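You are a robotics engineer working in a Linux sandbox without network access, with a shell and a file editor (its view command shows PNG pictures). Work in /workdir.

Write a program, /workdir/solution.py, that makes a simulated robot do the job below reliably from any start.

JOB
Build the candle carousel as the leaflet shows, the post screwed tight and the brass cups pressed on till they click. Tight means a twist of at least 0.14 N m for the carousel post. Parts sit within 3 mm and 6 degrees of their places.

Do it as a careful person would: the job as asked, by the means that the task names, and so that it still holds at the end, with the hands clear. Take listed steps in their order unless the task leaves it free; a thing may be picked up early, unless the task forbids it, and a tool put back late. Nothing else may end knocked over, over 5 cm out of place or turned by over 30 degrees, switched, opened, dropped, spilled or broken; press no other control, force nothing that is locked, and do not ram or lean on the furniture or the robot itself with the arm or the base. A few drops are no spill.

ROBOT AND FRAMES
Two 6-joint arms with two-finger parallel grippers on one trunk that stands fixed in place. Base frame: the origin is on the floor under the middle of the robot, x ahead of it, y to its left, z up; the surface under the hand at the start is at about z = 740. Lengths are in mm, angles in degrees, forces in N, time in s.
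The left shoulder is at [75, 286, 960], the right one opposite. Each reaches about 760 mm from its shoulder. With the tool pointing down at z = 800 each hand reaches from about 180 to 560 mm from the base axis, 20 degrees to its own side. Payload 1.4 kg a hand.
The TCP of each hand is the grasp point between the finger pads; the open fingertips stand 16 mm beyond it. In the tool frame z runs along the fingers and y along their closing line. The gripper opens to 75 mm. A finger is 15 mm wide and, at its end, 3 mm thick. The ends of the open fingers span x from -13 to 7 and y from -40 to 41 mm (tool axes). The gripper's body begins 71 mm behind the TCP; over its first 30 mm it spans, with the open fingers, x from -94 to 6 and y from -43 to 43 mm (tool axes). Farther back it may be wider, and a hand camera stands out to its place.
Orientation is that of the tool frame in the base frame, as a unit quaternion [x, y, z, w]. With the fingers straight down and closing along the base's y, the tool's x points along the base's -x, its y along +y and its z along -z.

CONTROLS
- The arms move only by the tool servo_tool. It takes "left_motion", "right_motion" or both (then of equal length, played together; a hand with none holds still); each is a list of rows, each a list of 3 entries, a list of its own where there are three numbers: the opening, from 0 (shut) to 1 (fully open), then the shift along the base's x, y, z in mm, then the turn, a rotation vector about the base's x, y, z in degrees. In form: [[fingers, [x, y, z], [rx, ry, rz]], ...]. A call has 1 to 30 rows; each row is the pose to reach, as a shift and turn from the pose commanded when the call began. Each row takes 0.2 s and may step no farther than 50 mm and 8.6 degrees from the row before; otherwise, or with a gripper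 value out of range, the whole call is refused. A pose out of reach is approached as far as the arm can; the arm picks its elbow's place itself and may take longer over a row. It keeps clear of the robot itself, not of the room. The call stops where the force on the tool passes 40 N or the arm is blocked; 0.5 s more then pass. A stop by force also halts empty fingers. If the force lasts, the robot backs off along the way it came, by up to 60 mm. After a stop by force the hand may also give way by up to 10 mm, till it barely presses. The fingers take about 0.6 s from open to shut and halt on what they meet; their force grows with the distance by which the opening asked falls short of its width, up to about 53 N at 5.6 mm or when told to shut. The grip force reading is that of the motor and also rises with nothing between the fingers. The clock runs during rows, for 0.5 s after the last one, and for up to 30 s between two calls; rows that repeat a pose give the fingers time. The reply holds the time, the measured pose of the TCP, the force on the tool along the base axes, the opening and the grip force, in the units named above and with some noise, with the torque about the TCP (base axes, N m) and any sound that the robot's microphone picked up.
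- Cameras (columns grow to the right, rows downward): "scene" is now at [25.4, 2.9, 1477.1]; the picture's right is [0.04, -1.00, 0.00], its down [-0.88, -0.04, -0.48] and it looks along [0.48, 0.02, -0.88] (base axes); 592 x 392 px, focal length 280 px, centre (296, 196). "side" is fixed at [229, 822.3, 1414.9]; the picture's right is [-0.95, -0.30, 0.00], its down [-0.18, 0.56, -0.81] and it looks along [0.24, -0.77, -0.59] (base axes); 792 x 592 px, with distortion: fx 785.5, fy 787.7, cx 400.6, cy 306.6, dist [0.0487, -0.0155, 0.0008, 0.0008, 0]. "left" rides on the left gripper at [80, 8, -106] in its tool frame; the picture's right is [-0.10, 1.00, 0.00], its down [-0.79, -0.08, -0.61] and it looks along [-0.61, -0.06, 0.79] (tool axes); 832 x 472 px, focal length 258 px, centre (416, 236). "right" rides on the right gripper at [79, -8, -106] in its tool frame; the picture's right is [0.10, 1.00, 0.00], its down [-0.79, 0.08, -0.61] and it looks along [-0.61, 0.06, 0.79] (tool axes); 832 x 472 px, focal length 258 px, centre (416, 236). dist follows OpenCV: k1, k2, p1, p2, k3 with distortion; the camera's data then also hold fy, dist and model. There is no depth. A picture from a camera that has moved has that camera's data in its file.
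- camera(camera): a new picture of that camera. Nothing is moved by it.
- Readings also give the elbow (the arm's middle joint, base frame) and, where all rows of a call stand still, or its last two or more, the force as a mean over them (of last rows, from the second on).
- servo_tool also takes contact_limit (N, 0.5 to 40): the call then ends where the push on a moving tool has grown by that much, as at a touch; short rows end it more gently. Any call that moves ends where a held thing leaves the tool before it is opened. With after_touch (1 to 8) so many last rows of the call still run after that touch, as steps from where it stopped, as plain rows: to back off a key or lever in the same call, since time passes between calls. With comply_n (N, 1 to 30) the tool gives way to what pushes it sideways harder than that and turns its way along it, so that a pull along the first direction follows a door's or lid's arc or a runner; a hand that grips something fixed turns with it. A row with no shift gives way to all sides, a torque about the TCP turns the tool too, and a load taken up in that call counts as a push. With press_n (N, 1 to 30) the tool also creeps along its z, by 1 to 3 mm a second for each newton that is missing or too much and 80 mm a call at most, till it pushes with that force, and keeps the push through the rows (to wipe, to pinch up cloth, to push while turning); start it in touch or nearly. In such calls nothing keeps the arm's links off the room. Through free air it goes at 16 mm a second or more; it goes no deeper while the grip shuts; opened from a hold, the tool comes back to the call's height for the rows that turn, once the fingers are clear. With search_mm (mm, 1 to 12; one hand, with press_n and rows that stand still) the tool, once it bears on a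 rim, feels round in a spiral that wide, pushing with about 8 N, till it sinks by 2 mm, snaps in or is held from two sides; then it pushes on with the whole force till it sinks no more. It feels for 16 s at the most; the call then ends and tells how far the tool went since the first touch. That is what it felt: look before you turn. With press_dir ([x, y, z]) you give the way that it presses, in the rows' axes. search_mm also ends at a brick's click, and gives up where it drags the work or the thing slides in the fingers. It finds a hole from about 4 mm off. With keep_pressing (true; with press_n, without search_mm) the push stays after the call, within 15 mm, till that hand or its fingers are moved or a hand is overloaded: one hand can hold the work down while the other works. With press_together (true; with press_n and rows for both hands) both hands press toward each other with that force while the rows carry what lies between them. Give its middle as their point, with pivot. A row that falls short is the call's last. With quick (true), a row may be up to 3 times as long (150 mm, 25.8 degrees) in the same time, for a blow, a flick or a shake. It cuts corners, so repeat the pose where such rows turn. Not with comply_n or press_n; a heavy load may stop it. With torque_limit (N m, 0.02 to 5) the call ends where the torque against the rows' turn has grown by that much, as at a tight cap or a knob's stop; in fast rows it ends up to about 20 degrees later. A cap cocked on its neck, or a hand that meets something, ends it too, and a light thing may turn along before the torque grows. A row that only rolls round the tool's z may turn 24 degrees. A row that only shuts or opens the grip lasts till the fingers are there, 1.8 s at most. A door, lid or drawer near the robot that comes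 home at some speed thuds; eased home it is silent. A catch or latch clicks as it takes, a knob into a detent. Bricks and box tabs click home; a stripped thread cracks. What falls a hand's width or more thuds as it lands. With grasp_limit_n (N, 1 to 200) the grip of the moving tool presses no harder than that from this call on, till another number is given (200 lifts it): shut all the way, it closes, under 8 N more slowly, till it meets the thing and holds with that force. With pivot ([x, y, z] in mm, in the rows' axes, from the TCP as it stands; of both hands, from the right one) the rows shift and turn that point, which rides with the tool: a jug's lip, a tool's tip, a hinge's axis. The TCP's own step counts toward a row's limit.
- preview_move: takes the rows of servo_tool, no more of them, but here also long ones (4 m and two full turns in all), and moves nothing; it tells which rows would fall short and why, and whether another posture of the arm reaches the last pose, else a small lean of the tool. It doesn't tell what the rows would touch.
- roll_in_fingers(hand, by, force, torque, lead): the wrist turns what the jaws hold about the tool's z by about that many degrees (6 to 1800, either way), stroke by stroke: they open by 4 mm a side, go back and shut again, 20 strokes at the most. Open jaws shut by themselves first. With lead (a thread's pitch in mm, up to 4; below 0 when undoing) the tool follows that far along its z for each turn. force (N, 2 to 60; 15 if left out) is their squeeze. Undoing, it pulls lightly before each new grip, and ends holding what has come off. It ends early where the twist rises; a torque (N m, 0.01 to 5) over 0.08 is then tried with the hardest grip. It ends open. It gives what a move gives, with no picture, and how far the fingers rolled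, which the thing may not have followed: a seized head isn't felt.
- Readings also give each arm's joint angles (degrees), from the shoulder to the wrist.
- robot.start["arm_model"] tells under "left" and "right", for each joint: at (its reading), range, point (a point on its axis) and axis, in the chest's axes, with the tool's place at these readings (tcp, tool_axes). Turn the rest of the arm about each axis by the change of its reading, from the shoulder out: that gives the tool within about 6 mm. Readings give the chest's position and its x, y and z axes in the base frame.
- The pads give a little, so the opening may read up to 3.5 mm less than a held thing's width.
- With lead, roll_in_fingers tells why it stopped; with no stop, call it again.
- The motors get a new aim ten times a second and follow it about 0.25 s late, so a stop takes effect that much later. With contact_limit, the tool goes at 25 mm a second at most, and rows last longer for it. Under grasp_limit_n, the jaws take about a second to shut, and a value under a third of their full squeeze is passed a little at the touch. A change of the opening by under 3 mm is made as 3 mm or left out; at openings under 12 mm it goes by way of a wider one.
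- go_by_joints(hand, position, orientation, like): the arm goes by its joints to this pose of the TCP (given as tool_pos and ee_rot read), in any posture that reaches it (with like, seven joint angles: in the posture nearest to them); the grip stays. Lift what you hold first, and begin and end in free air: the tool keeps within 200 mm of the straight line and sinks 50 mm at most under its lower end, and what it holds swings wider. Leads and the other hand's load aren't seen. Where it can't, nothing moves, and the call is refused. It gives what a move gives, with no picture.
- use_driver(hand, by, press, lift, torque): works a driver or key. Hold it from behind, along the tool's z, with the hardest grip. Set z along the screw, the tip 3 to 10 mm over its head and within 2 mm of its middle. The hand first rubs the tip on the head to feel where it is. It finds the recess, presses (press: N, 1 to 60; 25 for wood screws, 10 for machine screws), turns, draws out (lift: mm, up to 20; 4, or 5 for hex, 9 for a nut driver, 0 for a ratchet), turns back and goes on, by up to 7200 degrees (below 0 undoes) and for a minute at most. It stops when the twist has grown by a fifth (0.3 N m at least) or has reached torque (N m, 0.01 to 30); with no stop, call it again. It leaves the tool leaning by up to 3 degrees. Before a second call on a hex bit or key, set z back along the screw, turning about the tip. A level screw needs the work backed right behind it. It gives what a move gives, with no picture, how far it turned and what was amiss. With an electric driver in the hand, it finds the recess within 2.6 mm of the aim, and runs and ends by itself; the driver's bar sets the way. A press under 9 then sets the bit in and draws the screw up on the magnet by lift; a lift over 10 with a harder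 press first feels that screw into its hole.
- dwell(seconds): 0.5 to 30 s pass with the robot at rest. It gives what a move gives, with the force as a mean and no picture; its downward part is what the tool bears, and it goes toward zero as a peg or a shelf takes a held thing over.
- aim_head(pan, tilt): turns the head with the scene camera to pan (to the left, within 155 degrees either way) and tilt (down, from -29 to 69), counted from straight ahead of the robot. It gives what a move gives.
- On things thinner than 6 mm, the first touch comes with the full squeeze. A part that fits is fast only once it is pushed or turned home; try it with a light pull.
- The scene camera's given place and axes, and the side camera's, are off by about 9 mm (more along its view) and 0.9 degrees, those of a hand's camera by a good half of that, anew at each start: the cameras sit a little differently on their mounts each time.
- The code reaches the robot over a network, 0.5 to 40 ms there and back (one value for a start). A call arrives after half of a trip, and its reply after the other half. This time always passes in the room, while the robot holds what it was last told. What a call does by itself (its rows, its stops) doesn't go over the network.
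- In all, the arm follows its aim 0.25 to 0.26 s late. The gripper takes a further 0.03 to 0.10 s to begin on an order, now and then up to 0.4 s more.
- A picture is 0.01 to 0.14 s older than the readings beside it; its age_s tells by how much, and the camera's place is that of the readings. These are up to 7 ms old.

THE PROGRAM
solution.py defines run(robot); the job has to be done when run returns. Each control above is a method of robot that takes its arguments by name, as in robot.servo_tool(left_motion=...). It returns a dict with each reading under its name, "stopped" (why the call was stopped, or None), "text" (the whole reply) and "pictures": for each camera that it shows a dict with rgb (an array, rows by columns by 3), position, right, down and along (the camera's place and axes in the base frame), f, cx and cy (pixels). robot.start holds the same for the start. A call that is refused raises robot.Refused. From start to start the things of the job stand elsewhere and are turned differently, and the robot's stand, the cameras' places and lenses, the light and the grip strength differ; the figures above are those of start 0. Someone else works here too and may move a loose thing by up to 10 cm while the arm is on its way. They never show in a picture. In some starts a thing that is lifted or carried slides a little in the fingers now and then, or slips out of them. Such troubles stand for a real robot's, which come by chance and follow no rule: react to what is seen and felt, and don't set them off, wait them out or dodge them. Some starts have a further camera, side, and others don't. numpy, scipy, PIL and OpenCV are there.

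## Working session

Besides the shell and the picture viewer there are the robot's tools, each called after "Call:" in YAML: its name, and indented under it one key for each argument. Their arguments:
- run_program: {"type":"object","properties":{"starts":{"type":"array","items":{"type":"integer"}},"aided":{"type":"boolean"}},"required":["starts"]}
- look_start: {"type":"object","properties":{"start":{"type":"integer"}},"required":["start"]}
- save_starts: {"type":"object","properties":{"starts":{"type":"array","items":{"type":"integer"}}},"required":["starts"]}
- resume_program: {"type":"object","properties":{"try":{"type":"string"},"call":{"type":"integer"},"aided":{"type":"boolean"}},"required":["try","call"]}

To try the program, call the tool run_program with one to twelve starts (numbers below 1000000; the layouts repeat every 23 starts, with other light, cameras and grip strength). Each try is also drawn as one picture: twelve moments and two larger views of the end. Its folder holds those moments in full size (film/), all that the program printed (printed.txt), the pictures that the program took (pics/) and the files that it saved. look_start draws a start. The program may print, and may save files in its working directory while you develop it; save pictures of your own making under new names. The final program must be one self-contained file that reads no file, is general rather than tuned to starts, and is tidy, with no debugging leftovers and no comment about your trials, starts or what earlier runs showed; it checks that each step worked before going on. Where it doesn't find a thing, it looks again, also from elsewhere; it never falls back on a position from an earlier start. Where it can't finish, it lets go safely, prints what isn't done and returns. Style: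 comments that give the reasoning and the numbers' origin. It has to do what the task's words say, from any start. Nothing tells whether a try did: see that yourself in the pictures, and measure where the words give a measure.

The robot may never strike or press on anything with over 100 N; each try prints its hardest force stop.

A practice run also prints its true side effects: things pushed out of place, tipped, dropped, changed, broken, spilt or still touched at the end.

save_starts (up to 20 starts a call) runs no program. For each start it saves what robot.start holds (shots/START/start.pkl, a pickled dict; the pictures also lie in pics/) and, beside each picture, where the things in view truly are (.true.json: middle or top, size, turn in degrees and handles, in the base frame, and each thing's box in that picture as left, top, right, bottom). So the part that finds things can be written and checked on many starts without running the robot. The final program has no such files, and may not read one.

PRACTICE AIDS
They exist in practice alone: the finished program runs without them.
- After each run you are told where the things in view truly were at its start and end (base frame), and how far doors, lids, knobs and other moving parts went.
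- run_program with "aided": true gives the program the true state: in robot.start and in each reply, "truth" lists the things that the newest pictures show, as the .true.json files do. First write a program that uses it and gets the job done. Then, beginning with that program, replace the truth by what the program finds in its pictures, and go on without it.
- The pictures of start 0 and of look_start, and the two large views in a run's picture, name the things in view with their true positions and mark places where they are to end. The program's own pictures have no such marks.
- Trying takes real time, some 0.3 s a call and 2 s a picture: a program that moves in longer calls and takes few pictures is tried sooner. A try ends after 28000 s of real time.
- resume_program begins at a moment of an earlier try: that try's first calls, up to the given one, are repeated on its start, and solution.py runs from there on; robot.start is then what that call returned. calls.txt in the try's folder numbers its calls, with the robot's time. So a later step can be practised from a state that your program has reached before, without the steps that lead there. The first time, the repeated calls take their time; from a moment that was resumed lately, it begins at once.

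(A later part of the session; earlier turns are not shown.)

```bash
cd /workdir && cat src/h_plan.py src/i_bench.py
```

```text
# ---------------------------------------------------------------------------------------------
# Planning: which hand takes which part how, and where it is set down on the way if need be
# ---------------------------------------------------------------------------------------------

PAD = np.array([0.5, 0, 11.5])  # the middle of the pads' ends, 4.5 mm short of the tips
SPINS = np.array([turn(a * Z) for a in range(0, 360, 12)])


class Grasp:
    """`pose` is the tool in the part's frame, `width` what lies between the pads.

    `awkward` is what it costs to put the part into its seat this way. A `loose` grasp doesn't
    meet the part's faces squarely, so the part may turn in it.
    """

    def __init__(self, at, orientation, pitch, width, slack, cost, awkward=0.0, loose=False):
        self.pose = shift(at) @ orientation @ tool_pose(np.zeros(3), 0, pitch) @ shift(-PAD)
        self.width, self.opening, self.cost, self.loose = width, width + 2 * slack, cost, loose
        # Beyond a pitch of 20 the camera sees a seat too flatly to tell how far away it is, and
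        # below -10 the part hides it.
        self.awkward = awkward + max(pitch - 20, -10 - pitch, 0) / 5


def round_grasps(height, width, steepest=45):
    """Across the axis. Pitches beyond `steepest` only serve to turn a fallen part over."""
    pitches = [-45, -30, -15, 0, 10, 20, 30, 38, 45, 55, 75, 90, 105, 125, 135, 150, 170, 195, 225]
    return [Grasp(height * Z, np.eye(4), pitch, width, 7,
                  min(abs(pitch - 15) / 40, 1) + (abs(pitch) > steepest)) for pitch in pitches]


def vane_grasps():
    """Grasps from several sides of the vane's length, each facing either way at several pitches.

    The first ones hold the bar by its sides with the camera over the tenon, and only they put
    it in. A far vane is only reached by a leaning hand, which has to take it as it can.
    """
    holds = [(0, (11, 0, 8.5), 10, 0), (90, (20, -2, 6), 12, 0), (180, (21, 0, 3.5), 10, 1),
             (270, (20, 2, 6), 12, 1),  # the bar's four faces
             (-13, (22, 0, 8), 11, 3), (13, (22, 0, 8), 11, 3),
             (77, (20, -2, 6), 13, 3), (103, (20, -2, 6), 13, 3),  # the bar, a little askew
             (30, (46, -1, 8), 22, 3), (55, (46, -1, 8), 21, 3), (210, (46, 1, 4), 22, 3),  # the blade's edges
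             (120, (68, -5, 3), 2.4, 3)]  # the blade's faces
    return [Grasp(np.add(at, 5 * X * (yaw > side == 0)), turn(side * X) @ turn(yaw * Z), pitch, width, 5,
                  cost + abs(pitch - 10) / 50, np.inf if side else yaw / 20, cost > 1)
            for side, at, width, cost in holds for yaw in (0, 180)
            for pitch in (-35, -20, 0, 15, 26, 38)]


# Trees are held by their widest tier, the post by its neck.
GRASPS = {"post": round_grasps(90, 19.5), "tree": round_grasps(14, 28.5), "cup": round_grasps(10, 24),
          "candle": round_grasps(45, 14, 60), "hub": round_grasps(18, 56), "vane": vane_grasps()}


def way_out(tools):
    """The steepest way up on which open fingers stay beside what they have let go."""
    closing = tools[..., :3, 1]
    return unit(Z - closing * closing[..., 2:])


def lifted(tools, distance):
    tools = tools.copy()
    tools[..., :3, 3] += distance * way_out(tools)
    return tools


def stance_costs(arm, tools, opening, room):
    """How cramped each tool pose is, by the joints' stops and by things nearby; inf if too much."""
    cost = np.full(len(tools), np.inf)
    postures, slack = arm.solve(tools)
    above, slack_above = arm.solve(lifted(tools, 35))
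    slack = np.minimum(slack, slack_above + 2)
    k = np.flatnonzero(slack > 3)
    if len(k):
        # Fingertips have to come close to what is under them, but to nothing beside them. The
        # lower one of a rolled hand may brush the table as it opens.
        free = room.clearance(arm, np.array([postures[k], above[k]]), opening, fingers_rise=11).min(0)
        under = room.around(tools[k], finger_balls(opening), 5 * np.abs(tools[k, 2:3, 1]))
        cost[k] = np.where((free > 3) & (under > 0.8), 4 * ramp(free, 16, 3) ** 2
                           + 1.5 * ramp(slack[k], 14, 3) ** 2 + np.abs(postures[k, 5]) / 400, np.inf)
    return cost


def stances(ways, kind, poses, room, wanted=None):
    """For each pose of a part and each way (arm, grasp): the best stance's cost and tool pose."""
    spins = SPINS if kind.round else SPINS[:1]
    poses, costs, best = np.reshape(poses, (-1, 1, 4, 4)), [], []
    for k, (arm, grasp) in enumerate(ways):
        tools = poses @ spins @ grasp.pose
        cost = np.full(tools.shape[:2], np.inf)
        downward = (tools[..., 2, 2] < -0.2) & (np.abs(tools[..., 2, 1]) < (0.12 if kind.round else 1))
        if downward.any() and (wanted is None or wanted[k]):
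            cost[downward] = stance_costs(arm, tools[downward], grasp.opening, room)
        costs.append(cost.min(1) + grasp.cost / 2)
        best.append(tools[np.arange(len(poses)), cost.argmin(1)])
    return np.stack(costs, axis=1), np.stack(best, axis=1)


def resting_places(part, room, bare):
    """Poses on free spots of the table in which the part can be let go.

    Returns them, the risk of each, and for each the index of the pose in which it comes to rest.
    """
    kind = part.kind
    spots = box(range(220, 600, 20), range(-400, 401, 20), [TABLE + 20])
    cells = tuple(np.int32((spots[:, :2] - CORNER) / CELL).T)
    free = np.minimum(room.from_things(spots, 99), CELL * ndimage.distance_transform_edt(bare)[cells])
    # Roomy spots that both arms reach are best; they are taken well apart.
    merit = np.where(free > 28, np.minimum(free, 80) - norm(spots[:, :2] - [340, 0]) / 10, -np.inf)
    places = [apply(part.pose, kind.shape.middle)[:2]]
    while len(places) < (14 if kind.round else 24) and np.isfinite(merit.max()):
        places.append(spots[merit.argmax(), :2])
        merit[norm(spots[:, :2] - places[-1]) < 45] = -np.inf
    # Each entry: which way is up, at what height, the risk, and the entry that it settles into.
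    if kind.round:
        releases = [(Z, 0, 0, 0)]
        if tilt(part.pose) > 20:
            releases.append((kind.rests[1][0], 0, 1, 1))
    else:
        releases = [(BLADE_FLAT, 0, 0, 0), (TIPS_FLAT, 0, 0.3, 0), (ON_SIDE, 0, 0, 2)]
        if part.pose[2, 1] > 0.3:
            releases.append((TIPS_ON_SIDE, 20, 1, 2))  # high enough for the hand to lie level
    poses, risks, settles, firsts = [], [], [], []
    for up, height, risk, into in releases:
        firsts.append(len(poses))
        own = [kind.resting(up, yaw, place, height) for place in places
               for yaw in ([0] if up is Z else range(0, 360, 20))]
        poses, risks = poses + own, risks + [risk] * len(own)
        settles += range(firsts[into], firsts[into] + len(own))
    poses, settles = np.array(poses), np.array(settles)
    points = np.c_[kind.shape.core, np.ones(len(kind.shape.core))] @ poses[:, :3].swapaxes(1, 2)
    free = np.minimum(room.from_things(points, 30), norm(points[..., :2] - room.base[:2]) - 100)
    free = free.min(1) - 3
    cells = np.clip(np.int32((points[..., :2] - CORNER) / CELL), 0, np.subtract(GRID, 1))
    good = (free > 8) & bare[cells[..., 0], cells[..., 1]].all(1)
    good &= good[settles]
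    return poses[good], (risks + ramp(free, 20, 8))[good], (np.cumsum(good) - 1)[settles[good]]


class Leg:
    """One carry: an arm takes the part with `grasp` at tool pose `take` and lets go at `put`."""

    EFFORT = 2.0  # a further carry is worth this much in stance costs

    def __init__(self, bench, part, seats, via_table=False, direct=True):
        """The first carry of the cheapest chain from the part's pose to any of the seats."""
        kind, ways = part.kind, bench.ways(part.kind.name)
        held = any(arm.load is part for arm in bench.arms)
        room, later = bench.room(part), bench.room(part, rotor=not kind.round)
        places, risks, settles = resting_places(part, later, bench.bare) if via_table else ([], 0, [])
        poses = [part.pose, *(seat.pose for seat in seats), *places]
        first_place = 1 + len(seats)

        def everywhere(ways):
            near = stances(ways, kind, poses[:first_place], room)
            wanted = [not grasp.loose or held or np.isfinite(cost)
                      for (_, grasp), cost in zip(ways, near[0][0])]
            return map(np.concatenate, zip(near, stances(ways, kind, places, later, wanted)))

        costs, tools = everywhere(ways)
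        costs[:first_place] += part.failures
        costs[1:first_place] += [grasp.awkward for _, grasp in ways]
        if bench.built("vane"):
            costs[0] += 6 * np.isinf(stances(ways, kind, poses[:1], later)[0][0])
        to_go = np.r_[np.inf, np.zeros(len(seats)), np.full(len(places), np.inf)]
        for _ in range(3 * via_table):
            onward = costs[first_place:] + (costs + to_go[:, None]).min(0) + self.EFFORT
            to_go[first_place:] = onward.min(1)[settles] + risks
        to_go[1:first_place] = 0 if direct else np.inf
        self.part = part
        self.choice = part.choice if held else (costs[0] + (costs + to_go[:, None]).min(0)).argmin()
        self.arm, self.grasp = ways[self.choice]
        costs, tools = costs[:, self.choice], tools[:, self.choice]
        if held:
            # It goes on as it now lies in the fingers; any place is better than none.
            actual = copy.copy(self.grasp)
            actual.pose = inv(part.held)
            new_costs, new_tools = (values[:, 0] for values in everywhere([(self.arm, actual)]))
            new_costs[1:first_place] += part.failures[self.choice] + actual.awkward
            tools = np.where(np.isfinite(new_costs)[:, None, None], new_tools, tools)
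            costs = np.r_[0, np.minimum(new_costs, costs + 60)[1:]]
            to_go[first_place:] = np.minimum(to_go[first_place:], 50)
        goal = (costs + to_go).argmin()
        self.cost = costs[0] + costs[goal] + to_go[goal] + self.EFFORT
        self.take, self.put, self.goal = tools[0], tools[goal], poses[goal]
        self.seat = seats[goal - 1] if 0 < goal < first_place else None
        self.rest = places[settles[goal - first_place]] if goal >= first_place else self.goal


def raised(arm, posture, height):
    """Postures that take the TCP up to a height: straight up as far as the arm reaches, then
    on by turning the shoulder."""
    pose = arm.tool(posture)
    steps = [shift(dz * Z) @ pose for dz in np.arange(0, max(height - pose[2, 3], 0) + 10, 10)]
    postures, slack = arm.solve(np.array(steps))
    postures = np.vstack([posture, postures[1:][np.minimum.accumulate(slack[1:]) > 1]])
    while arm.tool(postures[-1])[2, 3] < height - 5 and postures[-1, 1] > -40:
        postures = np.vstack([postures, np.clip(postures[-1] + [0, -2, 0, 2, 0, 0], -999, HIGHEST - 1)])
    return postures


def route(arm, goal, room, load=None, over=95):
    """A way through the joints to a posture: up, across and down, no higher than it has to be.

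    Far moves keep `over` mm above the table: 95 clears any loose part, wherever it has been put.
    """
    start = arm.posture
    hang = 16 if load is None else max(16, arm.pose[2, 3] - apply(arm.pose, load)[:, 2].min())
    far = norm(gap(arm.tool(goal), arm.pose)[:3]) > 40 or np.abs(goal - start).max() > 15
    lowest = TABLE + over + hang if far else 0
    heights = [lowest, *range(int(max(lowest, 850)) + 25, 1100, 25)]
    detours = [np.zeros(6)] + [np.array([swerve, -20 * pull, 25 * pull, -5 * pull, 0, 0])
                               for pull in (1, 0, 2) for swerve in (0, -20, 20) if pull or swerve]
    ends = room.clearance(arm, np.array([start, goal]), arm.opening, load).min()
    best = (-np.inf, None)
    for detour, height in itertools.product(detours, heights):
        up, down = raised(arm, start, height), raised(arm, goal, height)[::-1]
        via = np.clip((up[-1] + down[0]) / 2 + detour, LOWEST + 1, HIGHEST - 1)
        across = densify(np.array([up[-1], via, down[0]]), 1.0)
        path = densify(np.vstack([up, across, down]), 1.0)
        if arm.tool(across)[:, 2, 3].min() < lowest - 15:
            continue
        free = room.clearance(arm, path, arm.opening, load).min()
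        if free > min(ends - 2.5, 15) and room.clearance(
                arm, across, arm.opening, load).min() > (15 if far else ends - 2.5):
            return path
        best = max(best, (free, path), key=lambda option: option[0])
    if best[0] < min(ends - 3, 5):
        raise Trouble(f"no clear way for the {arm.name} arm")
    return best[1]


# ---------------------------------------------------------------------------------------------
# Looking over the table and moving about it
# ---------------------------------------------------------------------------------------------

# TCP, yaw and pitch from which the left camera sees its half of the table and the middle, each
# place from several sides. The right arm mirrors them.
TABLE_VIEWS = [((260, 380, 965), 0, -8), ((260, 170, 965), 0, -8), ((290, 20, 945), -70, 0),
               ((470, 100, 940), -25, 10), ((500, 330, 940), 0, 10), ((430, 400, 940), -80, 0),
               ((380, 100, 940), 55, 0)]
PARKED = ((230, 430, 980), 25, 5)


def view_posture(arm, view):
    position, yaw, pitch = view
    return inverse(arm.side, tool_pose(np.multiply(position, [1, arm.side, 1]),
                                       yaw * arm.side, pitch))[0]


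def views_of(arm, point, count, height=935):
    """Postures, as unlike each other as can be, in which the camera sees a point well."""
    poses = []
    for yaw, pitch, roll, across, up in itertools.product(
            range(-120, 121, 20), (0, 15, 30), (-25, 0, 25), (-0.6, 0, 0.6), (0.25, 0.5)):
        pose = tool_pose([0, 0, height], yaw, pitch, roll)
        eye = pose @ arm.mount
        ray = unit(eye[:3, :3] @ [across, -up, 1])
        pose[:2, 3] = point[:2] - (eye[:3, 3] + ray * (TABLE + 20 - eye[2, 3]) / ray[2])[:2]
        if ray[2] < -0.6 and 270 < pose[0, 3] < 560 and pose[1, 3] * arm.side > -150:
            poses.append(pose)
    postures, slack = inverse(arm.side, np.reshape(poses, (-1, 4, 4)))
    postures, weight = postures[slack > 8], np.array([1, 1, 1, 1, 1, 0.4])
    if len(postures) <= count:
        return list(postures)
    chosen = [np.abs((postures - postures.mean(0)) * weight).sum(1).argmax()]
    while len(chosen) < count:
        chosen.append(norm((postures[:, None] - postures[chosen]) * weight).min(1).argmax())
    return sorted(postures[chosen], key=lambda posture: -posture[5])


def cover(shot, shape, poses):
    """For each pose, how well a shape covers its colour in a picture, from -1 to 1."""
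    def share(points):
        uv = shot.project(np.c_[points, np.ones(len(points))] @ poses[:, :3].swapaxes(1, 2))
        seen = sample(shot.hidden, uv) < 0.5
        return (sample(shot.colour(shape.colour), uv) * seen).sum(1) / (seen.sum(1) + 1)

    return share(shape.core) - share(shape.halo)


def best_overlap(shot, shape, poses):
    return poses[cover(shot, shape, poses).argmax()]


def hang(arm, part):
    """How far the fingers, or the part in them, reach below the TCP."""
    lowest = apply(arm.pose @ part.held, part.shape.corners)[:, 2].min() if part else np.inf
    return max(16, arm.pose[2, 3] - lowest)


ROTOR = ("hub", "vane")


class Bench:
    """The two arms, and what is known of the table."""

    def __init__(self, robot):
        self.arms = [Arm(robot, name) for name in ("left", "right")]
        self.base = shift([0, 0, TABLE])
        self.clutter, self.bare = np.zeros((0, 3)), None
        self.parts = []
        self.fallen = set()  # the kinds of which a part may have fallen
        self.busy = list(self.arms)  # those that are not parked

    def built(self, name=None):
        return [p for p in self.parts if p.seat and name in (None, p.kind.name)]

    def loose(self, name):
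        return [p for p in self.parts if not p.seat and p.kind.name == name]

    def free_seats(self, name):
        bearer, homes = FITS[name][:2]
        taken = [(part.seat.bearer, part.seat.number) for part in self.built(name)]
        return [Seat(self, name, b, k) for b in (self.built(bearer) if bearer else [None])
                for k in range(len(homes)) if (b, k) not in taken]

    def ways(self, name):
        return list(itertools.product(self.arms, GRASPS[name]))

    def room(self, *without, rotor=False):
        without += tuple(arm.load for arm in self.arms)
        return Room(self.clutter, self.base, [p for p in self.parts if p not in without], rotor)

    def on(self, bearer):
        return bearer.pose if bearer else self.base

    def set_base(self, pose):
        self.base = pose
        for part in sorted(self.built(), key=lambda part: list(KINDS).index(part.kind.name)):
            part.pose = self.on(part.seat.bearer) @ part.home

    def park(self, arm):
        if arm in self.busy:
            self.go(arm, view_posture(arm, PARKED), over=170)
            self.busy.remove(arm)

    def go(self, arm, posture, over=95):
        load = arm.load and apply(arm.load.held, arm.load.shape.skin[:150])
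        stopped = arm.follow(route(arm, posture, self.room(), load, over))
        if stopped:
            raise Trouble(f"the {arm.name} arm was stopped on its way: {stopped}")

    def travel(self, arm, posture, over=95):
        """Only one arm at a time is over the table, so they never meet."""
        for other in self.arms:
            if other is not arm:
                self.park(other)
        if arm not in self.busy:
            self.busy.append(arm)
        self.go(arm, posture, over)

    def pictures(self, arm, postures):
        shots = []
        for posture in postures:
            lowest = TABLE + (229 if self.built("hub") else 170) + hang(arm, arm.load)
            self.travel(arm, raised(arm, posture, lowest)[-1], over=170)
            shots.append(arm.look())
            if arm.load:
                shots[-1].hidden[shots[-1].mask(arm.load.shape, arm.pose @ arm.load.held, 12) > 0] = 1
        return shots

    def overview(self, arm, round_):
        """One hand's pictures of the table, each round from slightly different places."""
        aside = [*polar(25 * (round_ > 0), 137 * round_), 0]
        return self.pictures(arm, [view_posture(arm, (np.add(position, aside), yaw, pitch))
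                                   for position, yaw, pitch in TABLE_VIEWS])

    def first_look(self, round_):
        """Calibrates both arms and surveys the table."""
        shots = []
        for arm in self.arms:
            arm.errors, arm.mounts = Arm.TYPICAL, []
            own = self.overview(arm, round_)
            find_mount(arm, own)
            shots += [arm.place(shot) for shot in own]
            shots += self.pictures(arm, views_of(arm, spot_base(shots)[:3, 3], 5 + round_ % 3))
        self.base = calibrate(self.arms, shots)
        self.take_stock(shots)

    def look_again(self, round_):
        shots = []
        for arm in sorted(self.arms, key=lambda arm: arm not in self.busy):
            shots += self.overview(arm, round_)
        self.find_base(shots)
        self.take_stock(shots)

    def group(self, bearer=None):
        """The base, or a part on it, with all that it bears; the rotor turns by itself."""
        others = [(part.showing, inv(self.on(bearer)) @ part.pose) for part in self.built()
                  if (part.seat.bearer is bearer if bearer else part.kind.name not in ROTOR)]
        if bearer:
            return Group(bearer.shape, others)
        taken = [cup.seat.number for cup in self.built("cup")]
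        return Group(BASE, others + [(PIN, shift([*pin, 20])) for k, pin in enumerate(PINS)
                                     if k not in taken])

    def find_base(self, shots):
        """Finds the base with all that is built on it, wherever it has been put."""
        spot = spot_base(shots)
        middle = spot[:3, 3] + 20 * Z
        shots = sorted((s for s in shots if s.sees(s.project([middle]))[0]),
                       key=lambda s: norm(s.eye[:3, 3] - middle))[:5]
        group = self.group()
        spot = Fit(shots, RIM, spot, [20, 20, 0.5, 0.1, 0.1, 0.1], (16, 11, 7, 5, 3)).pose
        turns = np.arange(-180, 180, 2)
        poses = np.array([spot @ turn((heading(self.base[:, 0]) + a) * Z) for a in turns])
        # Of turns that look alike, the least is taken.
        merit = sum(cover(shot, shape, poses @ at) for shot in shots for shape, at in group.others)
        fit = Fit(shots, group, poses[(merit - np.abs(turns) / 180 * len(shots) / 2).argmax()],
                  [5, 5, 0.5, 0.1, 0.1, 4])
        if fit.share < 0.35:
            raise Trouble("the base is not in sight")
        self.set_base(fit.pose)
        for hub in self.built("hub"):
            group = self.group(hub)
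            poses = np.array([hub.pose @ turn(a * Z) for a in turns])
            merit = sum(cover(shot, shape, poses @ at) for shot in shots for shape, at in group.others)
            start = poses[(merit - np.abs(turns) / 180 * len(shots) / 2).argmax()]
            start = start if group.others else best_turn(shots, HUB, start, 60)
            pose = Fit(shots, group, start, [1, 1, 1, 1, 1, 4]).pose
            hub.home = inv(hub.seat.bearer.pose) @ pose
            self.set_base(self.base)

    def take_stock(self, shots):
        """Finds all loose parts and everything that is in the way."""
        survey = Survey(shots)
        for part in self.built():
            bearer = part.seat.bearer
            if bearer and not bearer.seat or survey.presence(part.shape, part.pose) < -0.05:
                print(f"a {part.kind.name} has left its seat")
                part.seat = None
                self.fallen.add(part.kind.name)
        old, self.parts = self.parts, self.built() + [arm.load for arm in self.arms if arm.load]
        for name, kind in KINDS.items():
            missing = kind.count - sum(part.kind is kind for part in self.parts)
            found = survey.find(kind, [part.pose for part in self.built(name)],
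                                [seat.pose for seat in self.free_seats(name)],
                                name in self.fallen) if missing else []
            for pose in found[:missing]:
                self.parts.append(Part(kind, pose))
                for other in old:
                    if other.kind is kind and overlap(kind, pose, other.pose):
                        self.parts[-1].failures = other.failures
        self.clutter, self.bare = map_clutter(shots, [(BASE, self.base)] + [
            (p.shape, p.pose) for p in self.parts if not any(p is arm.load for arm in self.arms)])
```

```bash
cd /workdir && cat src/j_handle.py src/k_job.py
```

```text
# ---------------------------------------------------------------------------------------------
# Taking and putting
# ---------------------------------------------------------------------------------------------

def hover(arm, tool, wanted):
    """The posture that far out from a tool pose, or as far out as the arm reaches."""
    postures, slack = arm.solve(np.array([lifted(tool, d) for d in np.arange(0, wanted + 1, 5.0)]))
    return postures[max(np.argmin(np.r_[slack, 0] > 1) - 1, 0)]


def spun_like(kind, pose, other):
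    """A round part's pose, turned about its own axis to match another."""
    return pose @ turn(heading((inv(pose) @ other)[:, 0]) * Z) if kind.round else pose


class Hands(Bench):
    def sight(self, shot, part, wide):
        """Updates a loose part's pose from a close picture."""
        prior, upright = part.pose, part.kind.round and abs(part.pose[2, 2]) > 0.98
        lean = 0.3 if upright else 4
        fit = Fit([shot], part.showing, prior, [3, 3, 1.5, lean, lean, 4], (6, 4, 3, 2))
        if wide and fit.share < 0.9:
            about = apply(prior, part.shape.middle)
            start = best_overlap(shot, part.shape, np.array([
                twist([x, y, 0, 0, 0, yaw], about) @ prior for x in range(-15, 16, 3)
                for y in range(-15, 16, 3) for yaw in ([0] if upright else range(-16, 17, 4))]))
            fit = max(fit, Fit([shot], part.showing, start, [6, 6, 1.5, lean, lean, 6]),
                      key=lambda fit: fit.share)
        if fit.share < 0.45:
            raise Trouble(f"a {part.kind.name} is not where it was")
        part.pose = fit.pose

    def take(self, leg):
        arm, part, grasp = leg.arm, leg.part, leg.grasp
        tool = inv(part.pose) @ leg.take
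        arm.opening = grasp.opening
        self.travel(arm, hover(arm, leg.take, 75))
        self.sight(arm.look(), part, True)
        arm.follow([hover(arm, part.pose @ tool, 60)])
        arm.move(lifted(part.pose @ tool, 14), contact_limit=20)
        self.sight(arm.look(), part, False)
        arm.settle(lifted(part.pose @ tool, 14), (1.5, 1.5, 4))
        arm.lean(gap(part.pose @ tool, arm.pose)[:3], rows=5, contact_limit=20)
        arm.settle(part.pose @ tool, (1.2, 1.2, 1.5))
        # The pads centre the part and square it; only what lies along them stays as it was.
        offset = gap(inv(arm.pose) @ part.pose, inv(tool), apply(tool, PAD))
        part.held = part.gripped = twist(offset * [1, 0, 1, 0, 1, 0], PAD) @ inv(tool)
        arm.grip(0, 15 if grasp.loose else 30)
        if abs(arm.width - grasp.width) > 4 + 2 * grasp.loose or arm.width < 1:
            raise Trouble(f"the fingers closed to {arm.width:.1f} mm on a {part.kind.name}")
        arm.load, arm.load_width, part.choice = part, arm.width, leg.choice
        arm.move(shift(30 * Z) @ arm.pose)

    def feel_held(self, shot, part, sunk=-1, loose=False):
        """Updates how the part lies in the fingers, in which it may have slid.

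        One picture hardly tells how far away it is. So each fit starts anew from how it was
        gripped, and errors along the line of sight don't add up.
        """
        prior, shape = shot.tool @ part.gripped, part.shape.sunk(sunk)
        fit = Fit([shot], shape, prior, [0.8, 0.5, 1, 0.7, 1.2, 0.7], (5, 3, 2, 2),
                  shot.tool @ part.held, shot.tool)
        if fit.share < 0.7:
            slips = [twist([x, 0, z, 0, pitch, 0], PAD) for x in range(-6, 7, 2)
                     for z in range(-4, 11, 2) for pitch in range(-24, 25, 4)]
            if loose:
                slips += [turn([roll, pitch, yaw], PAD) for roll in range(-30, 31, 6)
                          for pitch in range(-24, 25, 4) for yaw in range(-16, 17, 4)]
            slid = best_overlap(shot, shape, shot.tool @ np.array(slips) @ part.held)
            spread = [3, 2, 4, 12, 8, 8] if loose else [3, 0.5, 4, 1, 6, 1]
            other = max((Fit([shot], shape, prior, spread, start=start, axes=shot.tool)
                         for start in (slid, fit.pose)), key=lambda fit: fit.share)
            if other.share > fit.share + 0.12:
                fit, part.gripped = other, inv(shot.tool) @ other.pose
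        part.held = inv(shot.tool) @ fit.pose

    def find_seat(self, shot, bearer, wide):
        """Updates the base and the part that bears a seat."""
        load = shot.arm.load
        held = (shot.mask(load.shape, shot.tool @ load.held, 1) if load
                else np.zeros(shot.hidden.shape, np.uint8))
        rotor = sum(shot.mask(p.shape, p.pose, 2) for p in self.built("hub") + self.built("vane"))
        fit = Fit([shot], self.group(), self.base, [2, 2, 2, 0.3, 0.3, 1], (4, 3, 2),
                  covered=[held + rotor])
        if wide or fit.share < 0.62:
            fit = max(fit, Fit([shot], self.group(), self.base, [5, 5, 3, 0.5, 0.5, 3],
                               (16, 11, 7, 4, 3, 2), covered=[held + rotor]),
                      key=lambda fit: fit.share)
        if fit.share < 0.4:
            raise Trouble("the base is not where it was")
        self.set_base(fit.pose)
        if bearer:
            # The hub spins on its spindle, and rocks on it by about 3 degrees.
            spins = bearer.shape is HUB
            spread = [2, 2, 1.5, 2, 2, 5] if spins else [0.7, 0.7, 0.5, 0.5, 0.5, 0.1]
            prior = spun_like(bearer.kind, bearer.seat.pose, bearer.pose)
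            fits = [Fit([shot], self.group(bearer), start, spread, (5, 3, 2), covered=[held])
                    for start in [prior] + spins * [best_turn([shot], HUB, prior, 60)]]
            fit = max(fits, key=lambda fit: fit.share)
            if fit.share < 0.35:
                raise Trouble(f"the {bearer.kind.name} is not where it was")
            bearer.home = inv(self.on(bearer.seat.bearer)) @ fit.pose
            self.set_base(self.base)

    def target(self, leg, height):
        """The tool pose in which the held part is that far above its goal."""
        part = leg.part
        goal = leg.seat.pose if leg.seat else leg.goal
        return shift(height * Z) @ spun_like(part.kind, goal, leg.put @ part.held) @ inv(part.held)

    def miss(self, leg):
        """How far the held part is from its home."""
        return (leg.arm.pose @ leg.part.held - leg.seat.pose)[:3, 3]

    def observe(self, leg, wide=False):
        """A new picture of part and seat; returns how far the part is from its home."""
        shot = leg.arm.look()
        sunk = leg.seat.hides - (shot.tool @ leg.part.held - leg.seat.pose)[2, 3]
        self.feel_held(shot, leg.part, sunk + 1 if sunk > 2 and leg.seat.hides > 0 else -1)
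        self.find_seat(shot, leg.seat.bearer, wide)
        return self.miss(leg)

    def let_go(self, leg):
        arm = leg.arm
        arm.grip(min(leg.grasp.width + 10, 75))
        self.back_out(arm)

    def back_out(self, arm, distance=40):
        arm.move(arm.tool(hover(arm, arm.pose, distance)), 0.3)

    def set_down(self, leg):
        arm, part = leg.arm, leg.part
        self.travel(arm, hover(arm, self.target(leg, 0), 35))
        self.feel_held(arm.look(), part, loose=leg.grasp.loose)
        arm.move(self.target(leg, 10))
        lead = arm.lead
        arm.lean(gap(self.target(leg, -7), arm.pose)[2] * Z, rows=6)
        arm.relax(lead)
        part.pose = shift((arm.pose @ part.held - leg.goal)[:3, 3] * [1, 1, 0]) @ leg.rest
        self.let_go(leg)

    def slide_in(self, leg, miss, aside):
        """Lowers the part onto its seat and nudges it till it is in; returns whether it is.

        Friction makes a move miss by about a mm, which is more than the chamfers forgive. So
        the part may land on the rim, and is then slid towards the hole, barely pushing. The hub
        would spin away under a sliding vane, so that is lifted and put down anew instead.
        """
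        arm, seat = leg.arm, leg.seat
        lag = gap(arm.aim, arm.reading)[:3]
        way, down = np.r_[aside - miss[:2], 0], (miss[2] - seat.depth + 2.5) * Z
        arm.lean(way - down / 3, way - down)
        pushed_at = np.inf
        for step in range(9):
            miss = self.miss(leg)
            if step % 3 == 2 or miss[2] < seat.inside or seat.spins:
                miss = self.observe(leg)
            if miss[2] < seat.inside:
                return True
            push = gap(arm.aim, arm.reading)[:3] - lag
            way = np.r_[aside - miss[:2] + polar(0.8 * (step > 2), 137 * step), 0]
            if miss[2] < min(seat.depth - 3.2, pushed_at - 0.7):
                pushed_at = miss[2]
                arm.lean(-5 * Z - push * [0.5, 0.5, 1])
            elif seat.spins:
                pushed_at = np.inf
                arm.lean(12 * Z + 0.6 * way, 0.6 * way - np.clip(2.5 + push[2], -2, 3) * Z)
            else:
                # It takes a lead of 1.5 mm to break the friction of the joints and the rim.
                pushed_at = np.inf
                ahead = max(push @ unit(way), 0) * (step > 0) + norm(way) / 2 + 1.5
                arm.lean(min(ahead, 8) * unit(way) - 2 * Z - push)
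        return False

    def insert(self, leg):
        """Brings the held part home in its seat, and stops pushing."""
        arm, depth = leg.arm, leg.seat.depth
        self.travel(arm, hover(arm, self.target(leg, 0), depth + 35))
        self.observe(leg, True)
        # What the pictures leave open lies along the line of sight; later tries shift that way.
        for farther in (0, 0, 1.5, -1.5, 3, -3):
            arm.move(self.target(leg, depth + 8), 0.3)
            miss = self.observe(leg)
            lead, snaps = arm.lead, arm.snaps
            sight = unit((leg.seat.pose - arm.pose @ arm.mount)[:2, 3])
            home = self.slide_in(leg, miss, farther * sight) and self.press(leg, lead, snaps)
            arm.relax(lead)
            if home:
                return
            arm.lean((depth + 20 - self.miss(leg)[2]) * Z, rows=5)
            self.observe(leg, True)
        raise Trouble(f"a {leg.part.kind.name} does not go into its seat")

    def press(self, leg, lead, snaps):
        """Pushes a cup straight down, harder and harder till it snaps."""
        arm = leg.arm
        if leg.part.kind.name != "cup":
            return True
        arm.grip(0)
        floating, foot = arm.posture + lead, (arm.pose @ leg.part.held)[:3, 3]
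        for newtons in range(12, 45, 4):
            stopped = arm.follow([floating + arm.spring(-newtons * Z, foot)], 0.3)
            if stopped or arm.snaps > snaps:
                break
        return arm.snaps > snaps


# ---------------------------------------------------------------------------------------------
# The job
# ---------------------------------------------------------------------------------------------

PATIENCE = 36  # steps without a further part built in; a step that goes wrong counts thrice


class Builder(Hands):
    def __init__(self, robot):
        super().__init__(robot)
        self.refused = robot.Refused
        self.tight = False
        self.last = None  # the part that was carried last

    def hemmed_in(self, vane):
        """Whether the finished rotor would be in the way of lifting a loose vane."""
        room = self.room(vane, rotor=True)
        return (stances(self.ways("vane"), vane.kind, [vane.pose], room)[0].min() > 2.5
                or norm(apply(vane.pose, VANE.corners)[:, :2] - self.base[:2, 3]).min() < 124)

    def plan(self, name):
        """The cheapest next carry; parts are only set down on the way if that is much easier."""
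        seats = self.free_seats(name)
        parts = [arm.load for arm in self.arms if arm.load] or self.loose(name)
        if not parts:
            raise Trouble(f"no loose {name} is in sight")
        groups = [parts]
        if name == "vane" and not self.built("vane") and len(parts) > 1:
            groups.insert(0, [vane for vane in parts if self.hemmed_in(vane)])
        for parts in filter(None, groups):
            direct = parts is groups[-1] or len(parts) == 1
            leg = min((Leg(self, part, seats, False, direct) for part in parts), key=lambda leg: leg.cost)
            # The nearest parts go first, which makes room for setting down the others.
            for part in sorted(parts, key=lambda part: part.failures.sum() * 100
                               + part.pose[0, 3] * (part is not self.last)):
                if leg.cost > 4.5:
                    leg = min(leg, Leg(self, part, seats, True, direct), key=lambda leg: leg.cost)
                if leg.cost < 16:
                    break
            if np.isfinite(leg.cost):
                return leg
        raise Trouble(f"no hand can bring a {name} to its seat")

    def rotor_turn(self):
        """By how much to turn the rotor so that a free slot is easy to reach; 0 if one is."""
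        hub, room = self.built("hub")[0], self.room(*self.built("vane"))
        ways = [(arm, grasp) for arm, grasp in self.ways("vane") if grasp.awkward < 2]
        angles = np.arange(-180, 180, 10)
        poses = [hub.pose @ turn(a * Z) @ seat.home for a in angles for seat in self.free_seats("vane")]
        costs = stances(ways, KINDS["vane"], poses, room)[0]
        costs = (costs + [grasp.awkward for _, grasp in ways]).reshape(len(angles), -1)
        # The rotor doesn't stop exactly, so the angles next to the chosen one have to do as well.
        safe = ndimage.maximum_filter1d(costs, 3, axis=0, mode="wrap").min(1)
        best = (safe + np.abs(angles) / 60).argmin()
        return angles[best] * (costs[angles == 0].min() > safe[best] + Leg.EFFORT)

    def turn_rotor(self, angle):
        """Turns the rotor as far that way as a hand can, with a vane between its open fingers."""
        hub, room = self.built("hub")[0], self.room(*self.built("vane"))
        # The fingers go 5 mm, or 10 degrees, before they touch the bar.
        turns = np.array([turn(np.sign(angle) * a * Z) for a in range(0, abs(angle) + 11, 5)])
        options = []
        for arm, vane, grasp in itertools.product(self.arms, self.built("vane"), GRASPS["vane"][:12]):
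            costs = stance_costs(arm, hub.pose @ turns @ vane.seat.home @ grasp.pose, grasp.opening, room)
            count = np.argmax(np.r_[costs, np.inf] > 1.5)
            options.append((count - grasp.cost - grasp.awkward / 8, count, arm, vane, grasp))
        _, count, arm, vane, grasp = max(options, key=lambda option: option[0])
        if count < 4:
            return False
        arm.opening = grasp.opening
        self.travel(arm, hover(arm, vane.pose @ grasp.pose, 50))
        for height in (18, 2):
            self.find_seat(arm.look(), hub, True)
            arm.move(shift(height * Z) @ vane.pose @ grasp.pose, 0.3)
        tools = shift(2 * Z) @ hub.pose @ turns[:count] @ vane.seat.home @ grasp.pose
        arm.follow(arm.solve(tools)[0], 0.3)
        hub.home = hub.home @ turns[count - 3]
        self.set_base(self.base)
        self.back_out(arm)
        self.find_seat(arm.look(), hub, True)
        return True

    def screw(self, post):
        """Turns the post home, stroke by stroke."""
        spins = np.array([turn(a * Z) for a in range(180, -181, -4)])
        room, options = self.room(post), []
        for arm, grasp in itertools.product(self.arms, GRASPS["post"][2:8]):
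            tools = shift(post.pose[:3, 3]) @ spins @ grasp.pose
            postures, slack = arm.solve(tools)
            good = ((slack > 5) & (arm.solve(lifted(tools, 35))[1] > 0)
                    & (room.clearance(arm, postures, 45) > 10))
            runs, count = ndimage.label(good)
            options += [((runs == k).sum() - 10 * grasp.cost + postures[runs == k, 2].min() / 10,
                         arm, tools[runs == k]) for k in range(1, count + 1)]
        if not options:
            raise Trouble("no hand can turn the post")
        _, arm, tools = max(options, key=lambda option: option[0])
        first = post.pose[:3, 3].copy()

        def arc(sink=0.0, back=0.0):
            """A stroke round the post; `back` of what the base has drifted is undone on the way."""
            drift = post.pose[:3, 3] - first
            return arm.solve(np.array([shift(drift * [1 - b, 1 - b, 1] - sink * Z) @ tool for b, tool
                                       in zip(np.linspace(0, back, len(tools)), tools)]))[0]

        def thread_left():
            shot = arm.look()
            self.find_seat(shot, None, True)
            fit = Fit([shot], POST, post.pose, [0.5, 0.5, 3, 0.5, 0.5, 1], (5, 3, 2))
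            post.home = shift((inv(self.base) @ fit.pose)[2, 3] * Z)
            self.set_base(self.base)
            return post.home[2, 3] - 20

        arm.opening = 45
        self.travel(arm, hover(arm, tools[0], 60))
        thread_left()
        arm.move(arm.tool(arc()[0]))
        left = thread_left()
        for _ in range(30):
            arm.settle(arm.tool(arc()[0]), (1, 1, 3))
            lead = arm.lead
            arm.grip(0, 40)
            arm.follow(arc(12)[:1])
            stopped = arm.follow(arc(13, 0.5), 1.0 if left > 1.3 else 0.6, torque_limit=0.25)
            arm.relax(lead)
            arm.grip(45)
            arm.follow(arc()[:np.abs(arc() - arm.posture).sum(1).argmin() + 1][::-1])
            left = thread_left()
            if stopped and "torque" in stopped and left < 0.8:
                self.tight, post.home = True, shift(20 * Z)
                self.set_base(self.base)
                return self.back_out(arm, 60)
        raise Trouble("the post does not get tight")

    def carry(self, leg):
        arm, part = leg.arm, leg.part
        self.last = part
        part.failures[leg.choice] += 3  # stays only if this carry goes wrong
        if not arm.load:
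            self.take(leg)
        fallen = self.fallen.copy()
        self.fallen.add(part.kind.name)
        if not leg.seat:
            self.set_down(leg)
        elif not self.install(leg):
            return
        part.failures[leg.choice] -= 3
        self.fallen = fallen

    def install(self, leg):
        arm, part = leg.arm, leg.part
        self.insert(leg)
        part.seat, part.home = leg.seat, leg.seat.home
        if part.kind.name == "hub":
            part.home = inv(leg.seat.bearer.pose) @ spun_like(part.kind, leg.seat.pose,
                                                              arm.pose @ part.held)
        self.set_base(self.base)
        self.let_go(leg)
        return self.check(arm.look(), part)

    def check(self, shot, part):
        """Whether a part that has been let go sits at its home; if not, it counts as loose."""
        self.find_seat(shot, part.seat.bearer, False)
        fit = Fit([shot], part.showing, part.pose, [0.5, 0.5, 4, 2, 2, 2], (6, 4, 3, 2))
        off = gap(fit.pose, part.pose)
        if fit.share > 0.35 and off[2] < 2.8 and norm(off[3:5]) < 7:
            return True
        part.seat, part.pose = None, fit.pose
        if fit.share < 0.6:
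            raise Trouble(f"a {part.kind.name} is not in its seat")
        return False

    def retreat(self):
        """Stops pushing, frees fingers that hold no part, and rises out of whatever is near."""
        for arm in self.busy if self.parts else []:
            arm.relax(0)
            if not arm.load and arm.opening == 0:
                arm.grip(min(arm.width + 12, 75))
            self.back_out(arm, 30)

    def next_kind(self):
        held = [arm.load.kind.name for arm in self.arms if arm.load]
        return next(iter(held + [name for name, kind in KINDS.items()
                                 if len(self.built(name)) < kind.count]), None)

    def step(self):
        if self.built("post") and not self.tight:
            return self.screw(self.built("post")[0])
        if self.next_kind() == "vane" and self.built("vane") and not any(a.load for a in self.arms):
            angle = self.rotor_turn()
            if angle and self.turn_rotor(angle):
                return None
        return self.carry(self.plan(self.next_kind()))

    def build(self):
        """Works till a last look confirms that all is built, or till it gets no further."""
        troubles, most, idle, sure = 0, 0, 0, False
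        while idle < PATIENCE:
            try:
                if not sure:
                    self.retreat()
                    if self.bare is None:
                        self.first_look(troubles)
                    else:
                        self.look_again(troubles)
                    if not self.next_kind():
                        return
                self.step()
                sure = bool(self.next_kind())
            except (Trouble, self.refused) as trouble:
                print("Trouble:", trouble)
                troubles, idle, sure = troubles + 1, idle + 2, False
            most, idle = (len(self.built()), 0) if len(self.built()) > most else (most, idle + 1)

    def stand_back(self):
        """Sets down what is still held, and takes both hands away."""
        for arm in sorted(self.arms, key=lambda arm: not arm.load):
            try:
                if arm.load:
                    self.retreat()
                    self.set_down(Leg(self, arm.load, [], True))
                self.park(arm)
            except (Trouble, self.refused) as trouble:
                print("Trouble:", trouble)


def run(robot):
    builder = Builder(robot)
    try:
        builder.build()
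    finally:
        builder.stand_back()
    lacking = [f"{kind.count - len(builder.built(name))} x {name}" for name, kind in KINDS.items()
               if len(builder.built(name)) < kind.count] + ["tightening the post"] * (not builder.tight)
    print("Not done: " + ", ".join(lacking) if lacking else "The carousel is built.")
```

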